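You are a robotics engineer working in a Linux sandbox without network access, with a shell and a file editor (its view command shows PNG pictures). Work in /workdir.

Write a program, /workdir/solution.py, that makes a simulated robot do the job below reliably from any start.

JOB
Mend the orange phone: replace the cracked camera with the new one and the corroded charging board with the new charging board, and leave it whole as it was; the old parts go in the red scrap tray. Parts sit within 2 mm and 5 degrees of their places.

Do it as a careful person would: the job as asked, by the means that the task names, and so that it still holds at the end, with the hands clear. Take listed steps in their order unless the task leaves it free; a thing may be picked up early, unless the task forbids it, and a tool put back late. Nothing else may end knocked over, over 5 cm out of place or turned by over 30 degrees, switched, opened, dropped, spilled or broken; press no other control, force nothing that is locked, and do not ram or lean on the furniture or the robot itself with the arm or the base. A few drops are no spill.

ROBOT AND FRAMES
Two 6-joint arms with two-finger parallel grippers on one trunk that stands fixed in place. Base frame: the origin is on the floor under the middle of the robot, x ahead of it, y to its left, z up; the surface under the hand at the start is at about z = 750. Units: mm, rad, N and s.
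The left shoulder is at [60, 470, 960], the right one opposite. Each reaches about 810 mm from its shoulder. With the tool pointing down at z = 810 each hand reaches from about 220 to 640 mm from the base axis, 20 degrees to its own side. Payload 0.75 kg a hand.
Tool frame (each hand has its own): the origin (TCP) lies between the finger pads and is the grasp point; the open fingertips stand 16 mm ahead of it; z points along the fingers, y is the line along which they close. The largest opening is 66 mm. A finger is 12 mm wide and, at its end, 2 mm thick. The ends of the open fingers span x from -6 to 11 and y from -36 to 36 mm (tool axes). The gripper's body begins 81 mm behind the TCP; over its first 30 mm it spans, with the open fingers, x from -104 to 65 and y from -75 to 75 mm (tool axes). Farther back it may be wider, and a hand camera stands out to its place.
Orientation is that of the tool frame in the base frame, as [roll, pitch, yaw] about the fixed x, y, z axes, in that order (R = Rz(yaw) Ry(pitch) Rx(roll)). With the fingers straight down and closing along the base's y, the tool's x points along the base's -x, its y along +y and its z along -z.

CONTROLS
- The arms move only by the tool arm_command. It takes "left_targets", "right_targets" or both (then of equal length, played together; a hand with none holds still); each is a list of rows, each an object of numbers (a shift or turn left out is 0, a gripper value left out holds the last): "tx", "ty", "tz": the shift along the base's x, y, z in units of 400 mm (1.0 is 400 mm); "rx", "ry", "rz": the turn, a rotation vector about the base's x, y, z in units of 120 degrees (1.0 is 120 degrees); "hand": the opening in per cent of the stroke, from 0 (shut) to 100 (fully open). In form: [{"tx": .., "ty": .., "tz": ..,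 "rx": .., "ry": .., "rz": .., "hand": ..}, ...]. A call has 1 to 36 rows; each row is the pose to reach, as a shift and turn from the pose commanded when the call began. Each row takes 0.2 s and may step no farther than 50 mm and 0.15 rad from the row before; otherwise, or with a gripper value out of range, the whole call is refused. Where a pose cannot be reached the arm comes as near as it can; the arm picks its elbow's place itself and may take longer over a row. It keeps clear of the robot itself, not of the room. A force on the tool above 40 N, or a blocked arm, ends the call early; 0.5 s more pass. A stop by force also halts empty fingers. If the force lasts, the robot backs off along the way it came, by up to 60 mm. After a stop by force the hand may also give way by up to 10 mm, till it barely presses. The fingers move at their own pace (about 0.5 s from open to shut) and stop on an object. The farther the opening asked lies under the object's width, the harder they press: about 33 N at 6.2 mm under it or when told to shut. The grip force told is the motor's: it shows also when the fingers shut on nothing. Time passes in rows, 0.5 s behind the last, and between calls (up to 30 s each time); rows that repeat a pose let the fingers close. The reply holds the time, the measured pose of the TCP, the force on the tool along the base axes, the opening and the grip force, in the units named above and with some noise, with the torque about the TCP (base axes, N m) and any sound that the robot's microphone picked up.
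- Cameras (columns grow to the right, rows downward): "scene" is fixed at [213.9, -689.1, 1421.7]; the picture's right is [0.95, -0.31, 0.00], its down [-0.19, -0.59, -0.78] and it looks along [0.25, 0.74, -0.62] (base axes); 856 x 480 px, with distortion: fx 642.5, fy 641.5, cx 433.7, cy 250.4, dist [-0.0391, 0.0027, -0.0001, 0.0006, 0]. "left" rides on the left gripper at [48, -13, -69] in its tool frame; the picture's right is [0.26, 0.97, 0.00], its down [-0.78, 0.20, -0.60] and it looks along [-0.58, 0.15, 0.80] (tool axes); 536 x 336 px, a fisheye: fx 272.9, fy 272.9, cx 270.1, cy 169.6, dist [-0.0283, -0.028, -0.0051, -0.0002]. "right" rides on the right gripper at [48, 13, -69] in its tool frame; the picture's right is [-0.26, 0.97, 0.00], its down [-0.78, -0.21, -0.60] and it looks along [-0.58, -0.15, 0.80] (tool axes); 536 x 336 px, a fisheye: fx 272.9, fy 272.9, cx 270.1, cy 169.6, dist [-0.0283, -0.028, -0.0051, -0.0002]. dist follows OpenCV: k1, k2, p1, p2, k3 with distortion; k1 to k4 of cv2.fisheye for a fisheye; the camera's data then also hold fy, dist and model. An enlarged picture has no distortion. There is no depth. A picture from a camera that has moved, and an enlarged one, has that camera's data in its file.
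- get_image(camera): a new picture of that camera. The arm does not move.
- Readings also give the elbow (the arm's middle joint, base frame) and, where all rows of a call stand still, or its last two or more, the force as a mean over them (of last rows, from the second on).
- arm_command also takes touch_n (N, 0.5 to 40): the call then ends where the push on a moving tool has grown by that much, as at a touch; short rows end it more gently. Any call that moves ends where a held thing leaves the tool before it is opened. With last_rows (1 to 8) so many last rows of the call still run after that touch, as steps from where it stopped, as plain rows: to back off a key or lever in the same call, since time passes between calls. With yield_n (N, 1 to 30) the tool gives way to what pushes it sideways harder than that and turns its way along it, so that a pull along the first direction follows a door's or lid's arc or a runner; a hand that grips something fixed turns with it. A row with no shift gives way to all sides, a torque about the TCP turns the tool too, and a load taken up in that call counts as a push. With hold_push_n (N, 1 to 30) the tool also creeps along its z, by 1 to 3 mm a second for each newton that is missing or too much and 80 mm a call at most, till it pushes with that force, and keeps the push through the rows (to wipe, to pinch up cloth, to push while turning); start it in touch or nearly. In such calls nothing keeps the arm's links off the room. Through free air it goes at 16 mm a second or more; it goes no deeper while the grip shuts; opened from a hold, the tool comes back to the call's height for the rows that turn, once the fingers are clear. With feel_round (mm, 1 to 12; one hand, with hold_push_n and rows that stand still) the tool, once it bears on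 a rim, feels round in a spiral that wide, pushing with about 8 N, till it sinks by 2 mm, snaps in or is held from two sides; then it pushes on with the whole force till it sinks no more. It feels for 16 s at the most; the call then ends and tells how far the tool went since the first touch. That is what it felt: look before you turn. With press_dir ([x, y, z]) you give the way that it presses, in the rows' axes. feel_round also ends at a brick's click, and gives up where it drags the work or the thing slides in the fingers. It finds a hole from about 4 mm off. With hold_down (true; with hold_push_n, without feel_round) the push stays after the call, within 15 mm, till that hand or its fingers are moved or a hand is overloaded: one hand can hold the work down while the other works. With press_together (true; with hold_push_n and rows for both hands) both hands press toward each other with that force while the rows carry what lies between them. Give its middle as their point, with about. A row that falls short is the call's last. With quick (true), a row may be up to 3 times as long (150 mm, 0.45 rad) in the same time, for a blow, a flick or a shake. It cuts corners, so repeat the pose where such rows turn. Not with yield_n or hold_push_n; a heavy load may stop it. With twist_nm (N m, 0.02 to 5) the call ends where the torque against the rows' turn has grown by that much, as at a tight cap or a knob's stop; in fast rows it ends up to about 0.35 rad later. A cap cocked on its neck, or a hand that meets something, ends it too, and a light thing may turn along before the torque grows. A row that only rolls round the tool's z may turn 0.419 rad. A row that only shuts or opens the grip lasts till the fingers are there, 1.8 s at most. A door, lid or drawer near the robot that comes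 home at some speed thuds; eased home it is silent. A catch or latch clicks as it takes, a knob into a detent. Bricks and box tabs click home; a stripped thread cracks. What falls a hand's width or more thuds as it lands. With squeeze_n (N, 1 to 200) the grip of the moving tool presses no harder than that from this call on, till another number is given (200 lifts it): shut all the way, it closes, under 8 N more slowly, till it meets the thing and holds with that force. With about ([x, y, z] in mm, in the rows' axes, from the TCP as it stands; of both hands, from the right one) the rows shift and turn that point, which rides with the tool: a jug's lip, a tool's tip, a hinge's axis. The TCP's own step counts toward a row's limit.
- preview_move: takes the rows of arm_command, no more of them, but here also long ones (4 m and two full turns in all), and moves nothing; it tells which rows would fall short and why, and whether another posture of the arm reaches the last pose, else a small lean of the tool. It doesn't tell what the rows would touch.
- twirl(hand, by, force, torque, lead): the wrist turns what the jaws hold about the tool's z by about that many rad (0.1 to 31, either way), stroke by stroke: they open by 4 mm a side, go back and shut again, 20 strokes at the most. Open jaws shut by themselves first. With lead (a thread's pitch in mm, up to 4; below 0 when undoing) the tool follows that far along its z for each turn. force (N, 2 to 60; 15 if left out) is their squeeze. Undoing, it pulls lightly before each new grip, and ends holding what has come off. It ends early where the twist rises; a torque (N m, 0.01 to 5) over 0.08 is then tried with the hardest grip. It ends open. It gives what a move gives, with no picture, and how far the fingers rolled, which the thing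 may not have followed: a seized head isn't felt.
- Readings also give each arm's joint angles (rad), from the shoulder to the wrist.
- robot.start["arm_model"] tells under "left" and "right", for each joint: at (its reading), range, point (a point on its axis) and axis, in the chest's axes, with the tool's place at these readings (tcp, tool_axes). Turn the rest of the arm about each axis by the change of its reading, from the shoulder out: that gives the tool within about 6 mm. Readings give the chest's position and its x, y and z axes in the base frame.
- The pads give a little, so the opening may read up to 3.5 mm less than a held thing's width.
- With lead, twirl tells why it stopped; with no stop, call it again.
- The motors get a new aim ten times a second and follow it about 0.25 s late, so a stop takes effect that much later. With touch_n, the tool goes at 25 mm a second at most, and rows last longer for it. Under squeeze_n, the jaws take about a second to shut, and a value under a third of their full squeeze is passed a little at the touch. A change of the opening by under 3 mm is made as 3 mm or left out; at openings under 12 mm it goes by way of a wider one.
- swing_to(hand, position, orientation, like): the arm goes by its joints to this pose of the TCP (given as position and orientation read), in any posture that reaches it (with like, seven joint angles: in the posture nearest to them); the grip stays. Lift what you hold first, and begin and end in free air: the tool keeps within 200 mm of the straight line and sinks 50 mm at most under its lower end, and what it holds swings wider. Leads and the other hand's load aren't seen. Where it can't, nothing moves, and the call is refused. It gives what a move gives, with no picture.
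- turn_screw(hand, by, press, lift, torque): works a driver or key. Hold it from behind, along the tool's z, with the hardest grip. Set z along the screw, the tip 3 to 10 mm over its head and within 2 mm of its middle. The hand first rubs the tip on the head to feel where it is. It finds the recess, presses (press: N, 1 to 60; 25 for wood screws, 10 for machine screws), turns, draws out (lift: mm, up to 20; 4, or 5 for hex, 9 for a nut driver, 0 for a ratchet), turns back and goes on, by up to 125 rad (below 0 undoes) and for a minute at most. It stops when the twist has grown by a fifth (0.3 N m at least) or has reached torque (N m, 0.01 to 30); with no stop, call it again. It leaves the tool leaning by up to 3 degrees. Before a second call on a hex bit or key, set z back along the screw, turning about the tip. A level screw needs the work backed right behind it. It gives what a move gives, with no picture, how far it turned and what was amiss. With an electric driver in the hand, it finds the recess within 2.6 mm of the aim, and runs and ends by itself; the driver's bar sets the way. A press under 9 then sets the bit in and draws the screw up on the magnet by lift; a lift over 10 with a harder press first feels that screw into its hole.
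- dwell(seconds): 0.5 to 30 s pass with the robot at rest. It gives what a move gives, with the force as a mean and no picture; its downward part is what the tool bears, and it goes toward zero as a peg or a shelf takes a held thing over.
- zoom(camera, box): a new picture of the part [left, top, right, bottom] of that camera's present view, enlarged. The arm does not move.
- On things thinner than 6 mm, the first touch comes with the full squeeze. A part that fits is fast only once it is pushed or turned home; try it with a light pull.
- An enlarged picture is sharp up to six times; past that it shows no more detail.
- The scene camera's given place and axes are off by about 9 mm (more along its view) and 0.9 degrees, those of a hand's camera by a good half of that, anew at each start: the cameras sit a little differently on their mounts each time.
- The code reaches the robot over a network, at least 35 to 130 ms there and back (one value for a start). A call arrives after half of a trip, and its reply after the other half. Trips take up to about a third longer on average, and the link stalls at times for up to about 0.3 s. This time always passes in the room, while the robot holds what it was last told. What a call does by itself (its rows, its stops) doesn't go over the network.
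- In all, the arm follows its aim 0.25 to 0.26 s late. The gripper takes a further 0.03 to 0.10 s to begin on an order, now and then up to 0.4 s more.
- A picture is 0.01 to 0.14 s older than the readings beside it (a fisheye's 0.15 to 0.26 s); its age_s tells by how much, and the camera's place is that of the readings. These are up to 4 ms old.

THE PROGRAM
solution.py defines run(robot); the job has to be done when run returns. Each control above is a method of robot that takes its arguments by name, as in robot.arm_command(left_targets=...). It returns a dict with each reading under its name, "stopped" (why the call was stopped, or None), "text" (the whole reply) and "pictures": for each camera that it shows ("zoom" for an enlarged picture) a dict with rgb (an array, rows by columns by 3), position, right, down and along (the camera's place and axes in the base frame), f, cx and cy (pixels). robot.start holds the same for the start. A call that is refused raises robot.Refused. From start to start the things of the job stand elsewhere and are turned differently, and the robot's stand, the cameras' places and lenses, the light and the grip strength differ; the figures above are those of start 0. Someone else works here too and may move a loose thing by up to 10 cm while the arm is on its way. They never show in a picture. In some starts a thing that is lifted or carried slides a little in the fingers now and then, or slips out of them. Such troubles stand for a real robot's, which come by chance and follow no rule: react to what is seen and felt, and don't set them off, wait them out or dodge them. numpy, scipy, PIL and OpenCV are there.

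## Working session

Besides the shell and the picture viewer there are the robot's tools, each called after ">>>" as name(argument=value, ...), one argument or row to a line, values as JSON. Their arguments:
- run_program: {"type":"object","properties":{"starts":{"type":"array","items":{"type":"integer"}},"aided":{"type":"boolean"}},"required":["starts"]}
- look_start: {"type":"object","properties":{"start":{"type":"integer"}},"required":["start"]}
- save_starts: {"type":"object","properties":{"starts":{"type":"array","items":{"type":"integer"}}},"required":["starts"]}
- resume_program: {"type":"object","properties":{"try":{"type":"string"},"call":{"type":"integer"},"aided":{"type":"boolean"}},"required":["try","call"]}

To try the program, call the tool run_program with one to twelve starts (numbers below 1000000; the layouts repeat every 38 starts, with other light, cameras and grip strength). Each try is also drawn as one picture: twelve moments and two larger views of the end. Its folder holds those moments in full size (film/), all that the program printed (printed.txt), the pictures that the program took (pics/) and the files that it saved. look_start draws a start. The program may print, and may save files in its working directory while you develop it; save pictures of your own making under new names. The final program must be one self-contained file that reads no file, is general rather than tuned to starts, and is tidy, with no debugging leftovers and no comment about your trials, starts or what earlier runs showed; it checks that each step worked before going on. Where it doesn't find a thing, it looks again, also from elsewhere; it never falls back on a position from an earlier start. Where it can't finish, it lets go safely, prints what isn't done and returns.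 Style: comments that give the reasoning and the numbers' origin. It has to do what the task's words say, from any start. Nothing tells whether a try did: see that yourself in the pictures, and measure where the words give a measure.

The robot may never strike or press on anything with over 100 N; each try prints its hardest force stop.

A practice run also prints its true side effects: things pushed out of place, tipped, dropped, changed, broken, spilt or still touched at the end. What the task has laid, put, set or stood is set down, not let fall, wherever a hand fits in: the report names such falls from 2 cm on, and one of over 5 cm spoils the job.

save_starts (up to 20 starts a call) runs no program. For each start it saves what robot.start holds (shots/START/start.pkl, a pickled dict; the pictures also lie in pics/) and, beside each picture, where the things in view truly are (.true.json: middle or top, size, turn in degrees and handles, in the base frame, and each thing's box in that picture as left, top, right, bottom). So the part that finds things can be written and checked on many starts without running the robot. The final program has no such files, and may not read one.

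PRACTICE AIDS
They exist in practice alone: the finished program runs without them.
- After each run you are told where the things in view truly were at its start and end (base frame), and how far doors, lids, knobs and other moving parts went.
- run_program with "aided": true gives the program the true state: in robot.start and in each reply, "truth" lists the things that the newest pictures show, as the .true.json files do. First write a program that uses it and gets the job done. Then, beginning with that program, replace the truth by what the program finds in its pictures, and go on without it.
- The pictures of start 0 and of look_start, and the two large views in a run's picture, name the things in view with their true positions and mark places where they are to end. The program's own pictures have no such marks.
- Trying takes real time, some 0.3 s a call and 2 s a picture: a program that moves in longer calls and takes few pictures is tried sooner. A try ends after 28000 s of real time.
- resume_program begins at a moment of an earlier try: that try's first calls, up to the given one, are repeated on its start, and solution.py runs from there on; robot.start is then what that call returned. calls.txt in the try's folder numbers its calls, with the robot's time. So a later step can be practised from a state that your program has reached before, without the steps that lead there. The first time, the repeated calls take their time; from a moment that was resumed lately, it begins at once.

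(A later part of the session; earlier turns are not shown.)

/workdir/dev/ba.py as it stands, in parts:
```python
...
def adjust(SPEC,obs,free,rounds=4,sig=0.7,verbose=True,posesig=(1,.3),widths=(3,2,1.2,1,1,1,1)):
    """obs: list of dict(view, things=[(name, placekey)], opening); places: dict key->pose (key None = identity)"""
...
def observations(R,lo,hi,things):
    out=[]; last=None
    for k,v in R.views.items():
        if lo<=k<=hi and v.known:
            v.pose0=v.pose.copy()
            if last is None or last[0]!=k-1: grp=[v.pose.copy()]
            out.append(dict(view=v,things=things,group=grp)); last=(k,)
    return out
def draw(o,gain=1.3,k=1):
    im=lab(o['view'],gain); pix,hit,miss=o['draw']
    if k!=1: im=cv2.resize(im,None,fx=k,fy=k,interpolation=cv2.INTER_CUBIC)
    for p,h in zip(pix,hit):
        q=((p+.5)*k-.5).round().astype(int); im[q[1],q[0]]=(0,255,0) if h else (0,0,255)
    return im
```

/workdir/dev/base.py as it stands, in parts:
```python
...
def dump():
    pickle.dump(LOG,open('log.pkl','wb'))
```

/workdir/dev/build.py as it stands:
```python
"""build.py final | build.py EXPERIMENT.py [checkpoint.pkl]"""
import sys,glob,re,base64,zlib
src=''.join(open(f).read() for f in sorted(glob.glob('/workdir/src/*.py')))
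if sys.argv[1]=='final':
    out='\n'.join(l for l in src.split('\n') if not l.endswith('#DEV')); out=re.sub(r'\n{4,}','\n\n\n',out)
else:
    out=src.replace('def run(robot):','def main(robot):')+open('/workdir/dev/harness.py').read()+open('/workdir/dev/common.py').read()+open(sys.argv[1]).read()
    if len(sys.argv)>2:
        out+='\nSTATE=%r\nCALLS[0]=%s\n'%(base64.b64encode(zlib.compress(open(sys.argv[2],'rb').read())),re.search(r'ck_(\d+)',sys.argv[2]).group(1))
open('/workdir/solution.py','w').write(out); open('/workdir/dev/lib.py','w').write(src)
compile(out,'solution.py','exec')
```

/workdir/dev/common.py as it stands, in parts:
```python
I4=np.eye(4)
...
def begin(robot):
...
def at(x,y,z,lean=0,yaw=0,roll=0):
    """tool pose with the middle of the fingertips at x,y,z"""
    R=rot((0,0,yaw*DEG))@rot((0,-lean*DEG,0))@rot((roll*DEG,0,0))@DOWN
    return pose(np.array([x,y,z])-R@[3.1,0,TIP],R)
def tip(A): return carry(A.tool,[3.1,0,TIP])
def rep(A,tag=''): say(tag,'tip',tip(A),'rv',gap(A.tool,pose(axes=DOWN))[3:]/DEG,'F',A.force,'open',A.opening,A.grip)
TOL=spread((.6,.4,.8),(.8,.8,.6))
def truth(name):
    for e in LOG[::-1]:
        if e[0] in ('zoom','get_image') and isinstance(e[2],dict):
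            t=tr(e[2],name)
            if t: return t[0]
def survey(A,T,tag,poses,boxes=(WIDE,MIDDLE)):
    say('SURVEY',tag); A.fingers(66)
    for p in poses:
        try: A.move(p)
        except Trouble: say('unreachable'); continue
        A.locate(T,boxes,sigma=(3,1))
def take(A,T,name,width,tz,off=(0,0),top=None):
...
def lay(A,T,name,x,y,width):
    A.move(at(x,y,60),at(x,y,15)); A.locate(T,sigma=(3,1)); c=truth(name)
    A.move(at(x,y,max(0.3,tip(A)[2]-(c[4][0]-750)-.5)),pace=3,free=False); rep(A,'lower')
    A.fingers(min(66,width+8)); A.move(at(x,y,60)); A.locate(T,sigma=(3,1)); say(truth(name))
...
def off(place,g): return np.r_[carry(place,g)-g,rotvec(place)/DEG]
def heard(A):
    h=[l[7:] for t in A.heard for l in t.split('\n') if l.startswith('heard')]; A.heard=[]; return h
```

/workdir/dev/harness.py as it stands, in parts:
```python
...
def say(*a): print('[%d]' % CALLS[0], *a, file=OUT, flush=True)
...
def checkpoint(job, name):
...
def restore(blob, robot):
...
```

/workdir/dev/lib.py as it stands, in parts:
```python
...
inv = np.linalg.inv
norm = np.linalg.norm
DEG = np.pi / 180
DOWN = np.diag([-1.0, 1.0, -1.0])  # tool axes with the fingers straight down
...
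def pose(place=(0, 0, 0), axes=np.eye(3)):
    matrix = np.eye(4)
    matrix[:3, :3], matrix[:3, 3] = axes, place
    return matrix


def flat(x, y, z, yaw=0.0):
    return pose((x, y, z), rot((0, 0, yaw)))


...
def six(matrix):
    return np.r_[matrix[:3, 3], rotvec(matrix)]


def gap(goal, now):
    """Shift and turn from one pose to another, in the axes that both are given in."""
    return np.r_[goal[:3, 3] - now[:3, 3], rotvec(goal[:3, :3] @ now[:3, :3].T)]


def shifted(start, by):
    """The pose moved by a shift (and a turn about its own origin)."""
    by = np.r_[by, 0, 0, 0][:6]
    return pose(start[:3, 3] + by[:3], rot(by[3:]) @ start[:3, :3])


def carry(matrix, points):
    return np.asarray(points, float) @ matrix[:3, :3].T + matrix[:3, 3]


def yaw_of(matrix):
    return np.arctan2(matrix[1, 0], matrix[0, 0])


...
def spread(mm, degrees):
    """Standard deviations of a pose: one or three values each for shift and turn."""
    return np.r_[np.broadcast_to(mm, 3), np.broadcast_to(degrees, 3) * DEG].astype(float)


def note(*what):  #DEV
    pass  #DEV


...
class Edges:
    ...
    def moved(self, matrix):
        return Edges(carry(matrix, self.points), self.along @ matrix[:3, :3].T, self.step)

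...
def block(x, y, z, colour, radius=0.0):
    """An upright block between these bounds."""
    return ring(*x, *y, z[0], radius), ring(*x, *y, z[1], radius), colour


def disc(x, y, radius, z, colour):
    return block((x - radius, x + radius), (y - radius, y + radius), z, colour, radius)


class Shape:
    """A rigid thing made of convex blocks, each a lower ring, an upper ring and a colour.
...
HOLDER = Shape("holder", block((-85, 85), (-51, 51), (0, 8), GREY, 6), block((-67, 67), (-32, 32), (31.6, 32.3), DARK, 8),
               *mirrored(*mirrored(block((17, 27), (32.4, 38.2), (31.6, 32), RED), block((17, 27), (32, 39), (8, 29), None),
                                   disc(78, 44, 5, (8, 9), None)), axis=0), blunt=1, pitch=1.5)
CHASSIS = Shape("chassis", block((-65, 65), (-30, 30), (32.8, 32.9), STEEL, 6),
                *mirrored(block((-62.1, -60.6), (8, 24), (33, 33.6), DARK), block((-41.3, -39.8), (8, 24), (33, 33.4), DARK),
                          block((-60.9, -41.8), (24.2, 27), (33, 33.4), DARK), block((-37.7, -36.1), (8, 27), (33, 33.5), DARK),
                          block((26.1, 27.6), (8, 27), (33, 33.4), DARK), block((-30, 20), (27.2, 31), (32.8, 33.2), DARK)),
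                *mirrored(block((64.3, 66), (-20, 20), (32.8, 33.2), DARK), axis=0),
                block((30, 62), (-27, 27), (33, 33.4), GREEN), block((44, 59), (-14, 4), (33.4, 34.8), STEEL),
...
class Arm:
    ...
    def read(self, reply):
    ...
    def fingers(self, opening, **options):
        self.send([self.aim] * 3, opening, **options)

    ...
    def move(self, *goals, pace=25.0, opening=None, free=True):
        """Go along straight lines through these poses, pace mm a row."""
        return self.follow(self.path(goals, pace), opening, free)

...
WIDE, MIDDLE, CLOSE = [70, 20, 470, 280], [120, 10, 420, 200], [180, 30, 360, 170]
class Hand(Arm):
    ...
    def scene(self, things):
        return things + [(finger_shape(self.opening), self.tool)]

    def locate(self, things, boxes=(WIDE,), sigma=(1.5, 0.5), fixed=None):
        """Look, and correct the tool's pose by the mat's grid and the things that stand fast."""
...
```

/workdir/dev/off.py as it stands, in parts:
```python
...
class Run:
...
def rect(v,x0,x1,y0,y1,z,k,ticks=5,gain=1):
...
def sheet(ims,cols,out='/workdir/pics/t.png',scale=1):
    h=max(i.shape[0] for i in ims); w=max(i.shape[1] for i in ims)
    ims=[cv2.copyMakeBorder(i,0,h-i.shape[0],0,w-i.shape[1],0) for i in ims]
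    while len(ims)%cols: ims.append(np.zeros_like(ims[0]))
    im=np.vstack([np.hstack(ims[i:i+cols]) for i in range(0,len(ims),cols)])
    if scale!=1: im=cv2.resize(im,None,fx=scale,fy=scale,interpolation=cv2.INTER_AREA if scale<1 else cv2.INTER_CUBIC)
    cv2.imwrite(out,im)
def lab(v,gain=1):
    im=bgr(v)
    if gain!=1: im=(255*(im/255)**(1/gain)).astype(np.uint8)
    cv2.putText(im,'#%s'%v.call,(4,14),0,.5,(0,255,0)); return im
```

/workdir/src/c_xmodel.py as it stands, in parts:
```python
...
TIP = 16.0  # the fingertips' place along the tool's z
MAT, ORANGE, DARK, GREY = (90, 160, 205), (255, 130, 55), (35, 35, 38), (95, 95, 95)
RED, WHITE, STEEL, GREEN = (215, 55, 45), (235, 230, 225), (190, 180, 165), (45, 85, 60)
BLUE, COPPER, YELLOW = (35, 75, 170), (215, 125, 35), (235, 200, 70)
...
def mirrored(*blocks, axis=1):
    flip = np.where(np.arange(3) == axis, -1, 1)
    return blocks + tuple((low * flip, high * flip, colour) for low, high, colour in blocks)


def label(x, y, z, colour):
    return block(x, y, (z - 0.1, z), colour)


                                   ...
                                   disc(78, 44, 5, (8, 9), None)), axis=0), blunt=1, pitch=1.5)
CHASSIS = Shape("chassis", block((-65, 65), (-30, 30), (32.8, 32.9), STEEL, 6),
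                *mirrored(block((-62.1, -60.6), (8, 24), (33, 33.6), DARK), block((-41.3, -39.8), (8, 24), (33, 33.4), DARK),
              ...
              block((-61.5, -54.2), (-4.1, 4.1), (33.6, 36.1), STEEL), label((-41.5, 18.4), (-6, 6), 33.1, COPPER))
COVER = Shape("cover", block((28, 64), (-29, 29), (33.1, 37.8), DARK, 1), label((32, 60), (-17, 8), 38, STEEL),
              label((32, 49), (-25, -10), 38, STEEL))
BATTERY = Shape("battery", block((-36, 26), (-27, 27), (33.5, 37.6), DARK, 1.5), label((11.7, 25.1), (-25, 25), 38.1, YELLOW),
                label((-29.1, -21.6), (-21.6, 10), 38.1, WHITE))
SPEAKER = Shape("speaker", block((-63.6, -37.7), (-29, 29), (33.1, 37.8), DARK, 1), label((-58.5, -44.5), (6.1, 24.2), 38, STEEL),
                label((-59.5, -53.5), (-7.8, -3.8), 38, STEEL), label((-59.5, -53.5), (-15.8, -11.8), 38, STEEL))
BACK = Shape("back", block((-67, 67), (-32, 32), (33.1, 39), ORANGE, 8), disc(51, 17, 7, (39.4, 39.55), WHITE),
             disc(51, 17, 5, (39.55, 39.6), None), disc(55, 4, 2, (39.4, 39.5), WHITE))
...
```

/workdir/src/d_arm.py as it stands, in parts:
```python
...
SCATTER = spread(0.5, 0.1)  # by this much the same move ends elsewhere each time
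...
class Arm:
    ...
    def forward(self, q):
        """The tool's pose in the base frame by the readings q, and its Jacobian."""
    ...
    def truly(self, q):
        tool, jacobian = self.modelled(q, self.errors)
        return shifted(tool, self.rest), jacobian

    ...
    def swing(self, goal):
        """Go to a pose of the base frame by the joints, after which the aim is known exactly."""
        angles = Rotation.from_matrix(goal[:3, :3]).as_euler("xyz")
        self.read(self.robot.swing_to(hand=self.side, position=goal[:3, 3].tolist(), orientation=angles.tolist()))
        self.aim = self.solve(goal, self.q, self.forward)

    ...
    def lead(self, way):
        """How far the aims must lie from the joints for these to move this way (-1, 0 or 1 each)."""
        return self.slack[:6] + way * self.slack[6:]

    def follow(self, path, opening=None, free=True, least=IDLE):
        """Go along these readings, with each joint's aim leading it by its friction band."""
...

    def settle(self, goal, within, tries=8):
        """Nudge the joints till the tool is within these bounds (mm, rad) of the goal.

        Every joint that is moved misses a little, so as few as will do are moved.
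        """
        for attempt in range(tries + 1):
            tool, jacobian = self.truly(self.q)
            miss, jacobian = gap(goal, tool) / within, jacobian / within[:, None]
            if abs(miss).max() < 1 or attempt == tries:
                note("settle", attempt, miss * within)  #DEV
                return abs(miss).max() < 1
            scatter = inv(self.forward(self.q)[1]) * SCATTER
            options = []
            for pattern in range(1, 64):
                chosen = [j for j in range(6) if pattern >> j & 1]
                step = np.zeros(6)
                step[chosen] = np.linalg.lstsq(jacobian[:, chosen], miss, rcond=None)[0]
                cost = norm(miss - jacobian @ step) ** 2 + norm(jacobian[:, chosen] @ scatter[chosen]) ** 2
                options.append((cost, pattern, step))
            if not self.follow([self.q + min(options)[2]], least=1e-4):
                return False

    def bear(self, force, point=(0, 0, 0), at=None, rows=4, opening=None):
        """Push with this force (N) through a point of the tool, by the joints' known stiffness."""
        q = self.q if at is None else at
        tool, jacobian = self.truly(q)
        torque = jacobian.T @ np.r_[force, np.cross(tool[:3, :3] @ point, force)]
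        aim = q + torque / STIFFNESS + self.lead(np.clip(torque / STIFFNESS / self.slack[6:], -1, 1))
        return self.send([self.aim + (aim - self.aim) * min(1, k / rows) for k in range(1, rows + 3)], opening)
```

```bash
cd /workdir && cat > dev/x5.py <<'E'
def experiment(robot):
    global C0
    A=restore(STATE,robot); A.read(robot.start); C0=np.array([450,-194,750.])
    T=[(HOLDER,I4),(CHASSIS,I4)]
    A.move(at(-60,100,90)); A.locate(T,sigma=(3,1))
    for n in ('new camera','new charging board','scrap tray'): say(n,truth(n))
    V=[at(-49,145,35),at(-70,145,40,lean=20),at(-49,145,40,yaw=70),at(-49,145,40,yaw=-60),at(-135,145,35),at(-135,145,40,yaw=70),at(-135,145,40,yaw=-60),at(-100,145,70),at(-100,145,60,lean=-20)]
    survey(A,T,'new',V,(WIDE,MIDDLE,CLOSE))
    survey(A,T,'tray',[at(40,130,70,lean=10),at(50,110,60,yaw=60,lean=10),at(30,145,110,lean=20)],(WIDE,))
    A.move(at(0,0,75))
    take(A,T,'cracked camera',12,34.8); lay(A,T,'cracked camera',-130,40,12)
    take(A,T,'corroded charging board',20,34.8,off=(-26.5,0)); A.move(at(-48,0,60),at(-48,-185,60),at(-48,-185,12)); A.move(at(-48,-185,1.5),pace=3,free=False); A.fingers(30); A.move(at(-48,-185,70))
    survey(A,T,'empty',[at(51,17,45),at(55,17,48,lean=-25),at(51,17,45,yaw=75),at(51,17,45,yaw=-75),at(45,17,48,lean=25),at(-48,0,45),at(-48,0,48,lean=25),at(-48,15,45,yaw=75),at(-48,-15,45,yaw=-75),at(0,0,70)],(WIDE,MIDDLE,CLOSE))
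    checkpoint(A,'empty')
E
python3 dev/build.py dev/x5.py runs/010_start4/ck_183.pkl
```

```text
(no output)
```

>>> resume_program(
  try="010_start4",
  call=183,
  aided=true,
)

```text
start 4: the program ran to its end; ended at 400 s after 131 calls; force stops 0; side effects: none; picture: runs/012_start4/film.png
truly, at the start (base frame, mm): phone chassis middle [450.0, -194.0, 782.0], turned -90.0 degrees; new camera middle [401.0, -49.0, 764.0], turned -90.0 degrees; new charging board middle [339.0, -49.0, 763.0], turned -90.0 degrees; phone back middle [450.0, -194.0, 786.0], turned -90.0 degrees; red scrap tray top [520.0, -49.0, 754.0], turned -90.0 degrees; cleaning caddy middle [450.0, 147.0, 761.0], turned -90.0 degrees; scrap tray middle [520.0, -49.0, 760.0], turned -90.0 degrees; battery cell middle [325.0, -455.0, 763.0], turned -90.0 degrees; battery cell middle [325.0, -489.0, 763.0], turned -90.0 degrees; contact plate middle [440.0, -500.0, 762.0], turned -90.0 degrees; battery cell middle [325.0, -523.0, 763.0], turned -90.0 degrees; cell spacer middle [545.0, -500.0, 760.0], turned -90.0 degrees; leaflet middle [712.0, -216.0, 883.0], turned -88.0 degrees; battery cell middle [325.0, -557.0, 763.0], turned -90.0 degrees; battery cell middle [325.0, -591.0, 763.0], turned -90.0 degrees; battery cell middle [325.0, -625.0, 763.0], turned -90.0 degrees
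truly, at the end (base frame, mm): phone chassis middle [450.0, -194.0, 782.0], turned -90.0 degrees; new camera middle [401.0, -49.0, 764.0], turned -90.0 degrees; new charging board middle [339.0, -49.0, 763.0], turned -90.0 degrees; mainboard cover middle [561.0, -309.0, 753.0], turned -90.0 degrees; speaker housing middle [321.0, -213.0, 753.0], turned -90.0 degrees; slim battery middle [329.0, -308.0, 752.0], turned -90.0 degrees; phone back middle [451.0, -310.0, 753.0], turned -90.0 degrees; cracked camera middle [320.0, -154.0, 753.0], turned -90.0 degrees; corroded charging board middle [428.0, -379.0, 752.0], turned -90.0 degrees; red scrap tray top [520.0, -49.0, 754.0], turned -90.0 degrees; scrap tray middle [520.0, -49.0, 760.0], turned -90.0 degrees; leaflet middle [712.0, -216.0, 883.0], turned -88.0 degrees; battery cell middle [325.0, -455.0, 763.0], turned -90.0 degrees; contact plate middle [440.0, -500.0, 762.0], turned -90.0 degrees; cell spacer middle [545.0, -500.0, 760.0], turned -90.0 degrees; polishing cloth middle [437.0, 439.0, 769.0], its own corners [[398.0, 439.0, 751.0], [456.0, 363.0, 751.0], [380.0, 464.0, 776.0], [455.0, 559.0, 751.0]], 23% lying open
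```

```bash
cd /workdir && grep -v "settle\|TEXT" runs/012_start4/out.txt | sed 's/  */ /g' | cut -c1-130 | awk '/located/{print $1, $(NF-3), $(NF-4)} !/located/{print}' | grep -v "^\[[0-9]*\] .\{1,14\}$" | head -40; cat > dev/t.py <<'E'
from off import *
R=Run('012_start4',183)
ks=[k for k,v in R.views.items() if v.known]
print(ks)
E
python3 dev/t.py
```

```text
[185] new camera (array([-49., 145., 14.]), [12.0, 12.0, 5.0], -90.0, 0, [761.0, 766.0])
[185] new charging board (array([-111., 145., 13.]), [48.0, 80.0, 4.0], -90.0, 0, [761.0, 765.0])
[185] scrap tray (array([ 70., 145., 10.]), [100.0, 124.0, 20.0], -90.0, 0, [750.0, 770.0])
[232] TAKE cracked camera [51. 17. 36.] -90.0 0
[235] above tip [51.23 17.12 41.44] rv [-0.12 -0.15 -0.16] F [-5.5 -2.4 3.3] open 17.7 0.1
[236] down tip [51.35 16.84 33.73] rv [-0.13 -0.15 -0.17] F [-2. -0.7 2.4] open 17.7 0.1
[238] before grip tip [51.5 17.01 33.68] rv [-0.15 -0.17 -0.15] F [-2. -0.7 2.4] open 17.7 0.1
[239] grip tip [51.57 16.85 33.5 ] rv [ 0.03 -0.02 0.03] F [-0.5 -0.1 3.7] open 10.9 28.1
[242] pull 2 tip [51.85 17.4 33.78] rv [ 0.13 -0.17 -0.04] F [ 0.3 0.9 -2.8] open 10.9 27.7
[243] pull 4 tip [56.35 20.51 37.8 ] rv [ 0.65 -0.9 -0.04] F [11.4 8.1 -3.3] open 10.9 28.3
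[244] up tip [50.42 16.65 56.9 ] rv [-0.33 0.45 -0.1 ] F [-0.7 0.4 -4.7] open 10.9 27.3
[246] (array([50., 16., 59.]), [12.0, 12.0, 5.0], -90.0, 1, [806.0, 812.0])
[249] lower tip [-129.08 40.07 0.95] rv [-0.01 0.03 -0.34] F [-1.9 -2.4 3.1] open 10.9 27.8
[252] (array([-130., 40., 3.]), [12.0, 12.0, 5.0], -90.0, 0, [750.0, 755.0])
[254] TAKE corroded charging board [-22. 0. 35.] -90.0 0
[259] above tip [-48.84 -0.42 42.18] rv [-0.09 -0.1 0.07] F [ 7.4 7.2 -3.5] open 25.9 0.0
[260] down tip [-49.32 -1.28 33.77] rv [-0.36 0.25 0.13] F [-3.8 -4. 2.7] open 25.9 0.0
[262] before grip tip [-49.38 -1.08 33.93] rv [-0.34 0.28 0.05] F [-3.8 -4. 2.7] open 25.9 0.0
[263] grip tip [-49.48 0.05 34.14] rv [-0.22 0.28 -0.01] F [-6.3 -5. 2.1] open 18.9 28.3
[266] pull 2 tip [-49.22 0.57 35.09] rv [-0.27 0.47 -0.03] F [-2.1 -1.3 -2.2] open 18.9 28.1
[267] pull 4 tip [-48.35 0.55 35.47] rv [-0.35 0.19 -0.04] F [ 4.9 3.4 -4.4] open 18.9 28.1
[268] pull 6 tip [-47.27 1.6 38.58] rv [-0.08 -0.11 -0.04] F [ 1.1 -0.4 -4.2] open 18.9 27.9
[269] up tip [-48.72 0.01 59.42] rv [-0.01 -0.1 -0.12] F [ 0.2 1. -6. ] open 18.9 27.8
[271] (array([-21., 0., 61.]), [48.0, 80.0, 4.0], -90.0, 0, [809.0, 813.0])
[314] CHECKPOINT empty
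[185, 188, 189, 190, 192, 193, 194, 196, 197, 198, 200, 201, 202, 204, 205, 206, 208, 209, 210, 212, 213, 214, 216, 217, 218, 220, 221, 222, 225, 227, 229, 232, 234, 237, 238, 240, 241, 245, 246, 248, 252, 254, 256, 261, 262, 264, 265, 270, 271, 278, 279, 280, 282, 283, 284, 287, 288, 289, 291, 292, 293, 295, 296, 297, 299, 300, 301, 303, 304, 305, 308, 309, 310, 312, 313, 314]
```

```bash
cd /workdir && cat > dev/t.py <<'E'
from off import *
R=Run('012_start4',183)
sheet([rect(R.views[k],39,65,5,31,33.5,13,ticks=5) for k in (280,284,289,293,297)]+[rect(R.views[k],-68,-34,-2,32,33,10,ticks=5) for k in (301,305,310)],4)
E
python3 dev/t.py
```

```text
(no output)
```

View /workdir/pics/t.png

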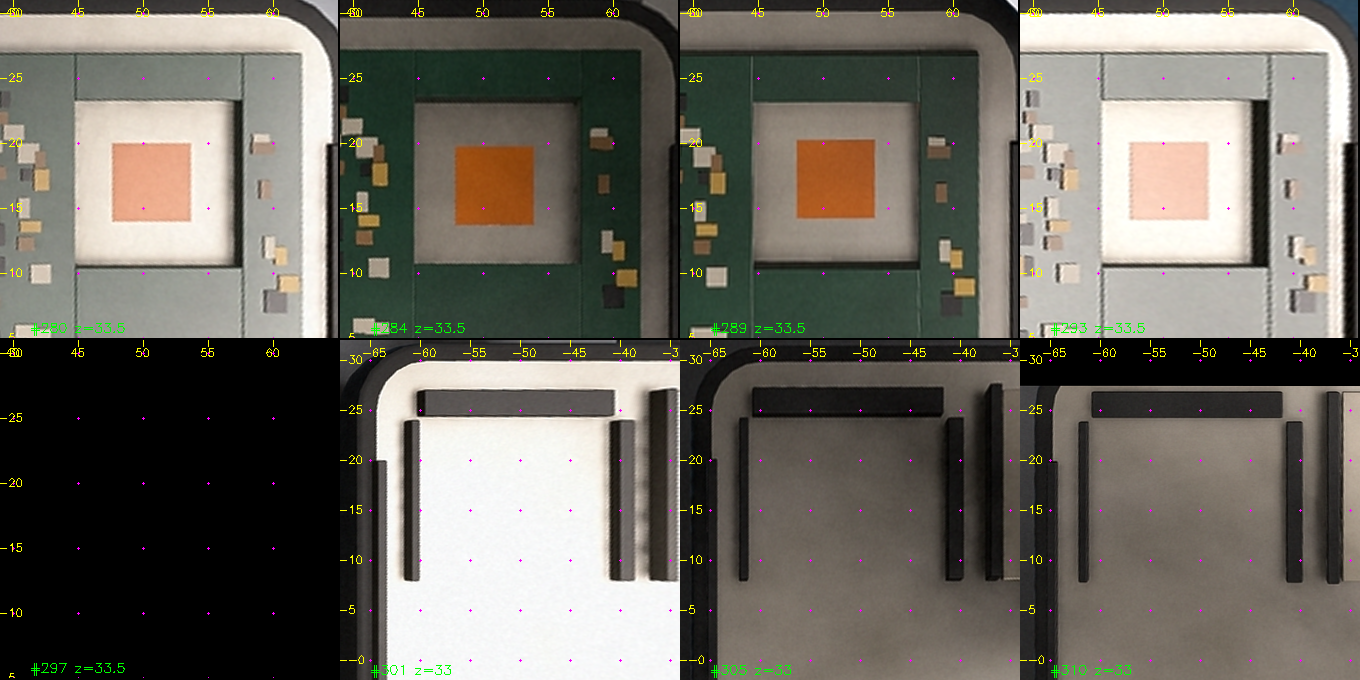

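```bash
cd /workdir && cat > dev/t.py <<'E'
from off import *
R=Run('012_start4',183)
sheet([lab(R.views[k]) for k in (190,194,198,205,209,225)],3,scale=0.85)
E
python3 dev/t.py
```

```text
(no output)
```

View /workdir/pics/t.png

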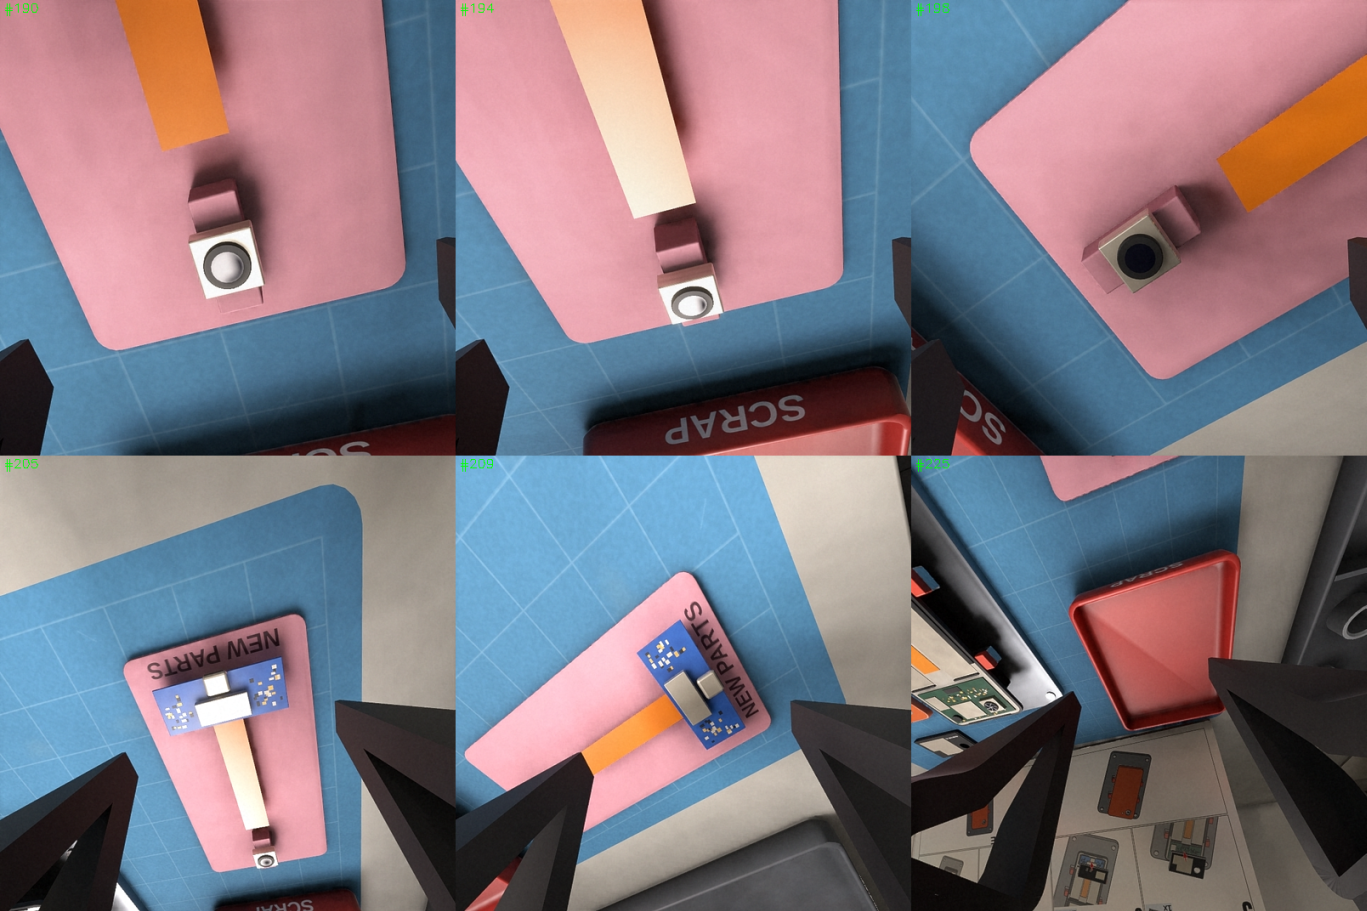

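```bash
cd /workdir && cat > dev/ba2.py <<'E'
import ba
from ba import *
from spec import D,G,RD,ST,GR,BL,FX,YE,WH,OR,BE
PK=(235,160,175)
SPEC=dict(
holder=[[-85,85,-51,51,0,8,G,6,'s'],[-83,-73,39,49,8,9,None,5,'xy'],[17,27,32.4,38.2,31.6,32,RD,0,'xy'],[17,27,32,39,8,29,None,0,'xy'],
  [-67,67,-32,32,31.6,32.3,D,8,'']],
chassis=[[-65,65,-30,30,32.6,32.7,ST,6,''],[-62,-60.8,8,24,32.7,33.7,D,0,'y'],[-41.2,-39.8,8,24,32.7,33.7,D,0,'y'],[-60.9,-41.8,24.3,27,32.7,33.7,D,0,'y'],
  [-37.7,-36.3,8,27,32.7,33.7,D,0,'y'],[26.3,27.6,8,27,32.7,33.7,D,0,'y'],[-30,20,27.3,31,32.7,33.4,D,0,'y'],[64.3,66,-20,20,32.7,33.4,D,0,'x'],
  [30,44.7,-27,27,32.7,33.7,GR,0,''],[57.3,62,-27,27,32.7,33.7,GR,0,''],[40,60,-27,10.7,32.7,33.7,GR,0,''],[40,60,23.3,27,32.7,33.7,GR,0,''],[48,54,14,20,32.7,32.8,FX,0,''],
  [44,59,-14,4,33.7,35,ST,0,''],[34,46,-25,-16,33.7,34.8,ST,0,''],[31,35,-6,6,33.7,34.4,D,0,'']],
camera=[[45,57,11,23,32.7,36.7,ST,0,''],[46.6,55.4,12.6,21.4,36.7,37.8,D,4.4,'']],
board=[[-60.5,-41.5,-24,24,32.8,33.6,BL,0,''],[-52.5,-43.5,-10,10,33.6,36.5,ST,0,''],[-61.5,-54.2,-4.1,4.1,33.6,36.1,ST,0,''],[-41.5,18.4,-6,6,32.8,33.0,FX,0,'']],
pad=[[-160,-28,110,180,0.5,0.7,PK,4,''],[-60,-38,140.5,149.5,0.7,11,PK,0,'']],
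)
R=Run('012_start4',183); R0=Run('010_start4'); R1=Run('010_start11')
PLACES['nc']=flat(-100,128,-21.7); PLACES['nb']=flat(-89.5,145,-21.7)
base=[('holder',None),('chassis',None)]
obs=observations(R,188,222,base+[('pad',None),('camera','nc'),('board','nb')])+observations(R,278,293,base)+observations(R,299,314,base)
obs+=observations(R0,159,183,base+[('camera',None),('board',None)])+observations(R,232,234,base+[('camera',None),('board',None)])
adjust(SPEC,obs,['chassis','camera','board','pad'],rounds=6,widths=(4,3,2,1.2,1,1))
for k in PLACES: print(k,six(PLACES[k])[3:]/DEG, carry(PLACES[k],[51,17,32.7] if k=='nc' else [-48,0,32.8]))
pickle.dump((SPEC,PLACES),open('/workdir/dev/spec2.pkl','wb'))
sheet([draw(o) for o in obs if o['view'].call in (190,198,205,280,284,304)][:6],3,scale=.85)
E
cd dev && time python3 ba2.py
```

```text
chassis
   [-65.19, 65.24, -30.07, 30.03, 32.58, 32.68] (190, 180, 165) n 10611 hit 0.96 rms 0.30 sd [0.  0.  0.  0.  0.7 0. ]
   [-62.38, -61.38, 8.01, 23.97, 32.7, 33.25] (35, 35, 38) n 2508 hit 0.87 rms 0.39 sd [0.  0.  0.  0.  0.7 0. ]
   [-41.72, -39.96, 7.96, 24.05, 32.7, 33.02] (35, 35, 38) n 2557 hit 0.96 rms 0.38 sd [0.  0.  0.  0.  0.7 0. ]
   [-61.09, -41.98, 24.32, 27.07, 32.7, 33.05] (35, 35, 38) n 3138 hit 0.98 rms 0.35 sd [0.  0.  0.  0.  0.7 0. ]
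   [-37.77, -36.1, 8.0, 27.01, 32.7, 33.29] (35, 35, 38) n 3513 hit 0.96 rms 0.45 sd [0.  0.  0.  0.  0.7 0. ]
   [26.22, 27.77, 8.01, 27.0, 32.7, 33.31] (35, 35, 38) n 4015 hit 0.94 rms 0.43 sd [0.  0.  0.  0.  0.7 0. ]
   [-30.11, 20.19, 27.31, 31.89, 32.7, 33.0] (35, 35, 38) n 8900 hit 0.91 rms 0.43 sd [0.  0.  0.  0.  0.7 0. ]
   [64.52, 66.84, -20.2, 19.98, 32.7, 33.0] (35, 35, 38) n 6816 hit 0.82 rms 0.42 sd [0.  0.  0.1 0.1 0.7 0. ]
   [29.96, 45.0, -27.29, 27.09, 32.7, 33.0] (45, 85, 60) n 5237 hit 0.86 rms 0.44 sd [0.  0.  0.  0.  0.7 0. ]
   [57.37, 62.08, -27.05, 27.08, 32.7, 33.69] (45, 85, 60) n 2598 hit 0.80 rms 0.36 sd [0.  0.  0.  0.  0.7 0. ]
   [40.34, 59.69, -27.13, 10.76, 32.7, 33.38] (45, 85, 60) n 1257 hit 0.81 rms 0.49 sd [0.2 0.7 0.  0.  0.7 0.1]
   [39.47, 60.69, 23.23, 27.1, 32.7, 33.09] (45, 85, 60) n 1651 hit 0.93 rms 0.31 sd [0.7 0.7 0.  0.  0.7 0. ]
   [48.17, 54.15, 13.94, 19.86, 32.83, 32.93] (215, 125, 35) n 12 hit 0.08 rms 0.73 sd [0.7 0.7 0.7 0.7 0.7 0.6]
   [44.24, 59.15, -13.99, 3.86, 33.7, 34.65] (190, 180, 165) n 3401 hit 0.88 rms 0.38 sd [0.  0.  0.  0.  0.7 0. ]
   [34.23, 46.16, -25.04, -16.21, 33.7, 34.4] (190, 180, 165) n 1919 hit 0.87 rms 0.39 sd [0.  0.  0.  0.  0.7 0. ]
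   [31.02, 35.17, -6.12, 6.05, 33.7, 34.0] (35, 35, 38) n 1589 hit 0.86 rms 0.38 sd [0.  0.  0.  0.  0.7 0. ]
camera
   [45.32, 57.08, 11.13, 22.72, 32.7, 36.43] (190, 180, 165) n 2398 hit 0.56 rms 0.44 sd [0.  0.  0.  0.  0.7 0.1]
   [46.57, 55.94, 12.46, 21.52, 36.7, 37.0] (35, 35, 38) n 898 hit 0.97 rms 0.34 sd [0.  0.1 0.  0.  0.7 0.1]
board
   [-60.8, -41.72, -24.02, 24.1, 32.8, 33.28] (35, 75, 170) n 4839 hit 0.74 rms 0.43 sd [0.  0.  0.  0.  0.7 0. ]
   [-52.53, -43.63, -9.94, 9.81, 33.6, 36.24] (190, 180, 165) n 2634 hit 0.93 rms 0.38 sd [0.  0.  0.  0.  0.7 0. ]
   [-62.37, -54.3, -4.15, 3.69, 33.6, 36.08] (190, 180, 165) n 1179 hit 0.67 rms 0.54 sd [0.1 0.  0.  0.  0.7 0.1]
   [-41.86, 18.32, -6.01, 6.07, 32.69, 32.89] (215, 125, 35) n 7611 hit 0.64 rms 0.19 sd [0.7 0.  0.  0.  0.7 0. ]
pad
   [-159.39, -29.77, 109.82, 179.48, 2.34, 2.54] (235, 160, 175) n 8940 hit 0.99 rms 0.21 sd [0.  0.  0.  0.  0.7 0. ]
   [-60.47, -36.96, 140.22, 149.17, 0.7, 10.77] (235, 160, 175) n 610 hit 0.74 rms 0.44 sd [0.  0.1 0.  0.1 0.7 0.1]
nc [0.93 1.26 0.48] [-49.07 144.71  11.12]
nb [-0.15 -0.07 -0.02] [-136.41  144.66   11.  ]
real	0m50.691s
user	1m33.361s
sys	0m4.463s
```

View /workdir/pics/t.png

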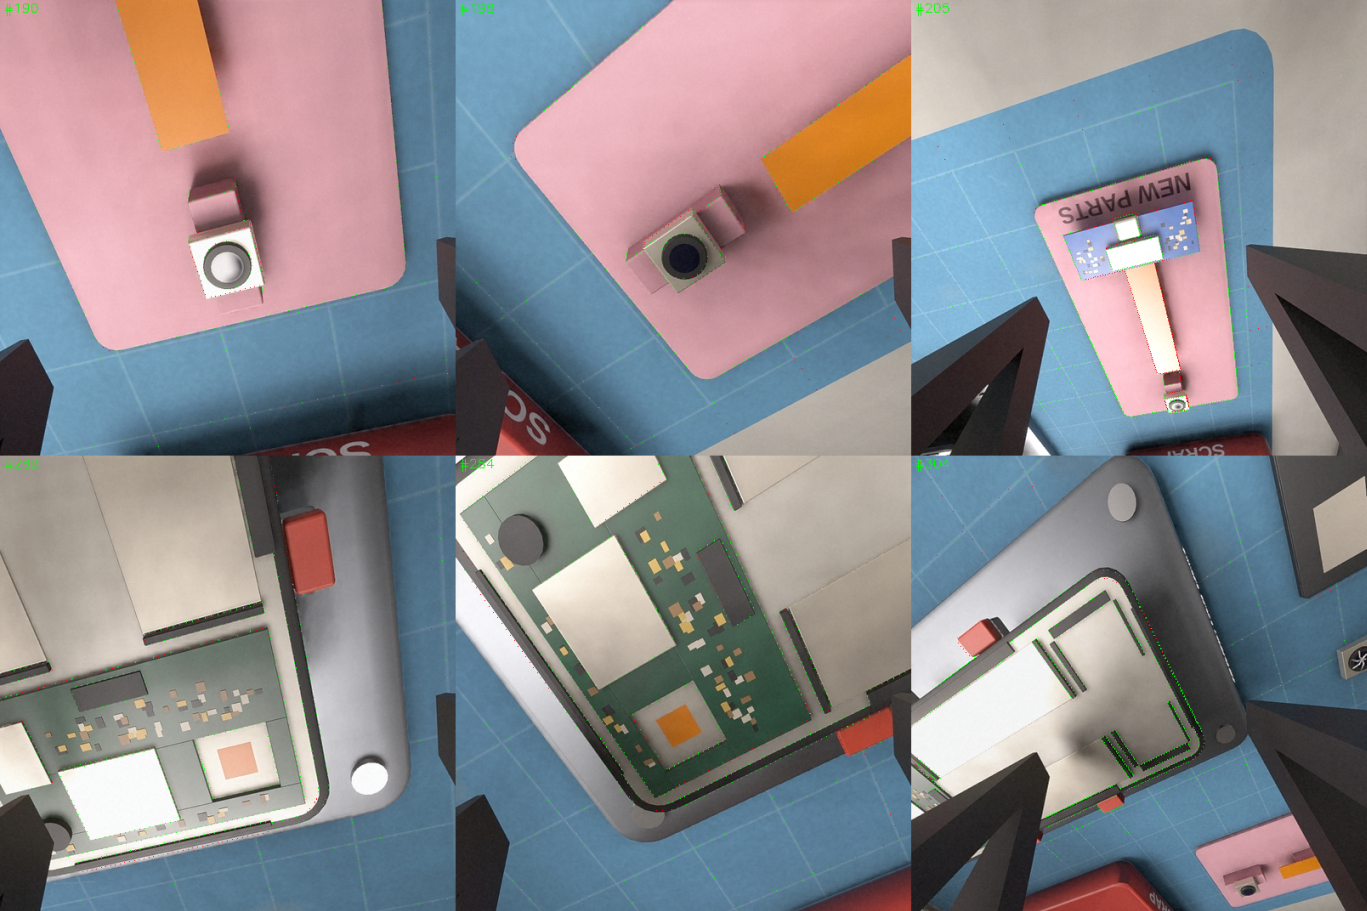

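```bash
cd /workdir && python3 - <<'E'
s=open('src/d_arm.py').read()
old=s[s.index('    def settle(self'):s.index('    def bear(self')]
new='''    def slant(self):
        """The way the tool goes, for each mm of height, when the shoulder alone turns."""
        way = self.truly(self.q)[1][:, 1]
        return way / way[2]

    def settle(self, goal, within, tries=8, slanted=False):
        """Nudge the joints till the tool is within these bounds (mm, rad) of the goal.

        Every joint that is moved misses a little, so as few as will do are moved. With slanted,
        what counts sideways is how far the tool is from the shoulder's arc through the goal.
        """
        measure = np.eye(6)
        measure[:2, 2] = -self.slant()[:2] * slanted
        measure /= within[:, None]
        for attempt in range(tries + 1):
            tool, jacobian = self.truly(self.q)
            miss, jacobian = measure @ gap(goal, tool), measure @ jacobian
            if abs(miss).max() < 1 or attempt == tries:
                note("settle", attempt, miss * within)  #DEV
                return abs(miss).max() < 1
            scatter = inv(self.forward(self.q)[1]) * SCATTER
            options = []
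            for pattern in range(1, 64):
                chosen = [j for j in range(6) if pattern >> j & 1]
                step = np.zeros(6)
                step[chosen] = np.linalg.lstsq(jacobian[:, chosen], miss, rcond=None)[0]
                cost = norm(miss - jacobian @ step) ** 2 + norm(jacobian[:, chosen] @ scatter[chosen]) ** 2
                options.append((cost, pattern, step))
            if not self.follow([self.q + min(options)[2]], least=1e-4):
                return False

    def sink(self, depth):
        """Go down by the shoulder alone: the other joints stick, so the tool cannot stray sideways."""
        turn = -np.eye(6)[1] * depth / self.truly(self.q)[1][2, 1]
        return self.follow([self.q + share * turn for share in (0.35, 0.7, 1)], free=False, least=1e-4)

'''
open('src/d_arm.py','w').write(s.replace(old,new))
m=open('src/c_xmodel.py').read()
a=m.index('CHASSIS = Shape('); b=m.index('COVER = Shape(')
m=m[:a]+'''CHASSIS = Shape("chassis", block((-65, 65), (-30, 30), (32.6, 32.7), STEEL, 6),
                *mirrored(block((-62.1, -61.1), (8, 24), (32.7, 33.5), DARK), block((-41.4, -39.8), (8, 24), (32.7, 33.4), DARK),
                          block((-60.9, -41.8), (24.3, 27), (32.7, 33.4), DARK), block((-37.7, -36.2), (8, 27), (32.7, 33.4), DARK),
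                          block((26.2, 27.7), (8, 27), (32.7, 33.4), DARK), block((-30, 20), (27.3, 31), (32.7, 33.2), DARK)),
                *mirrored(block((64.4, 66), (-20, 20), (32.7, 33.2), DARK), axis=0),
                block((30, 44.8), (-27, 27), (32.7, 33.5), GREEN), block((57.3, 62), (-27, 27), (32.7, 33.5), GREEN),
                block((40, 60), (-27, 10.7), (32.7, 33.5), GREEN), block((40, 60), (23.3, 27), (32.7, 33.5), GREEN),
                block((44, 59), (-14, 4), (33.5, 34.8), STEEL), block((34, 46), (-25, -16), (33.5, 34.6), STEEL),
                block((31, 35), (-6, 6), (33.5, 34.2), DARK), pitch=1.5)
CAMERA = Shape("camera", block((45, 57), (11, 23), (32.7, 36.6), STEEL), disc(51, 17, 4.5, (36.6, 37.5), DARK), pitch=0.5)
BOARD = Shape("board", block((-60.7, -41.7), (-24, 24), (32.8, 33.5), BLUE), block((-52.5, -43.5), (-10, 10), (33.5, 36.4), STEEL),
              block((-62, -54.2), (-4, 4), (33.5, 36.1), STEEL), label((-41.7, 18.3), (-6, 6), 32.95, COPPER))
'''+m[b:]
open('src/c_xmodel.py','w').write(m)
E
cat > dev/x6.py <<'E'
PLAN={(450,-94):['back'],(450,-194):['battery','speaker'],(450,-144):['cover','camera'],(500,-144):['board']}
OFFS=[(0,0,0),(.7,0,0),(-.7,0,0),(0,.7,0),(0,0,0),(1.4,0,0),(-1.4,0,0),(0,-1.4,0),(0,0,1),(1,1,0),(2.2,0,0),(0,2.2,0),(0,0,-2),'feel',(1.5,1,0),(-1.2,-1.2,0),(0,0,0)]
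FINE=spread((.3,.3,.9),(.5,.5,.25))
def experiment(robot):
    L,A=begin(robot)
    T=[(HOLDER,I4),(BACK,I4)]
    A.move(pose((-20,-40,120),DOWN)); A.locate(T,sigma=(6,1.5))
    A.move(pose((0,0,95),DOWN)); A.locate(T,sigma=(3,1))
    stack=[CAMERA,BOARD,COVER,SPEAKER,BATTERY,BACK]; plan=PLAN[tuple(C0[:2])]
    for shape,g,w,spot in ((BACK,(0,0,35.3),64,(0,-115)),(BATTERY,(-5,0,35),54,(-120,-115)),(SPEAKER,(-51,0,35),58,(-130,-20)),(COVER,(46,0,35),58,(-130,40)),(CAMERA,(51,17,34.7),12,(-80,-180)),(BOARD,(-48,0,34.4),20,(-20,-180))):
        if shape in (COVER,CAMERA) and plan==['board']: continue
        g=np.array(g,float); say('=====',shape.name); stack.remove(shape)
        T=[(HOLDER,I4),(CHASSIS,I4)]+[(s,I4) for s in stack]
        A.move(at(*g[:2],70),opening=min(66,w+7)); A.locate(T+[(shape,I4)],sigma=(3,1))
        A.move(at(*g[:2],46)); V=A.locate(T+[(shape,I4)],(WIDE,MIDDLE),sigma=(2,.7))
        place,sh,err=measure(V,shape,I4,A.scene(T),spread((1,1,.1),(.1,.1,1.5)),g); say('found',off(place,g),sh)
        if shape is not SPEAKER: place=I4
        c=carry(place,g); yaw=yaw_of(place)/DEG
        for k in range(4):
            A.move(at(*c[:2],42,0,yaw)); A.settle(at(*c[:2],42,0,yaw),TOL)
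            A.move(at(*c,0,yaw),pace=2,free=False); rep(A,'down')
            if tip(A)[2]<c[2]+2: break
        A.settle(at(*c,0,yaw),spread((1.5,1.5,.4),1)); A.fingers(0); rep(A,'grip')
        def look():
            V=A.locate(T+[(shape,A.tool@hold)],(WIDE,MIDDLE),fixed=T,sigma=(1,.4))
        def pull():
            A.move(shifted(A.tool,(0,0,8)),pace=1,free=False); h=heard(A)
            if off(A.tool@hold,g)[2]<3: A.move(shifted(A.tool,(0,0,12)),pace=1,free=False); h+=['more']+heard(A)
            say('   pull',h,off(A.tool@hold,g))
        hold=inv(A.tool)@place; look(); hold=inv(A.tool)@place; pull()
        feel=False
        for o in OFFS if shape.name in plan else []:
            if o=='feel': feel=True; continue
            dx,dy,da=o; want=pose(g)@flat(dx,dy,0,da*DEG)@pose(-g); goal=want@inv(hold); H=7.5 if shape is BACK else 2.8
            A.move(shifted(goal,(0,0,H+2)),pace=4); look()
            if shape is BACK:
                A.settle(shifted(goal,(0,0,H)),FINE); A.move(shifted(goal,(0,0,3)),pace=1,free=False); say('   lowered',off(A.tool@hold,g),heard(A))
            rim=shifted(goal,(0,0,.8)); d=A.slant()[:3]
            ok=A.settle(shifted(rim,d*1.8),FINE,12,True); e=off(A.tool@hold,g); e[:3]-=d*(e[2]-.8); z=off(A.tool@hold,g)[2]; pre=heard(A)
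            say('TRY',o,'feel'*feel,ok,'z %.1f'%z,e,pre)
            if feel:
                r=robot.arm_command(right_targets=[{'tx':0}]*3,hold_push_n=25 if shape is BACK else 14,feel_round=3); A.read(r); A.heard.append(r['text']); h=heard(A)
                say('   FELT',off(A.tool@hold,g),A.force,h,r['clock']); A.aim=A.q+A.lead(0)
                r=robot.arm_command(right_targets=[{'tz':.01*k} for k in range(1,12)]); A.read(r); A.heard.append(r['text']); say('   up',off(A.tool@hold,g),heard(A)); A.swing(A.reading); continue
            A.sink(z+1); h=heard(A); say('   sunk',off(A.tool@hold,g),A.force,h); q=A.q.copy()
            for f in (5,9,15,24):
                if 'snap' in str(h): break
                A.bear(np.array([0,0,-f]),(3.1,0,TIP),at=q,rows=2); h=heard(A); say('   press',f,off(A.tool@hold,g),A.force,h)
            A.bear(np.zeros(3),rows=2); look(); say('   END',off(A.tool@hold,g),h)
            if 'snap' in str(h): hold=inv(A.tool)
            pull()
        A.move(at(*g[:2],60),pace=8)
        if shape.name==plan[-1]: break
        A.move(at(*spot,60),at(*spot,15)); A.move(at(*spot,g[2]-33),pace=3,free=False); A.fingers(min(66,w+8)); A.move(at(*spot,60))
E
python3 dev/build.py dev/x6.py
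```

```text
(no output)
```

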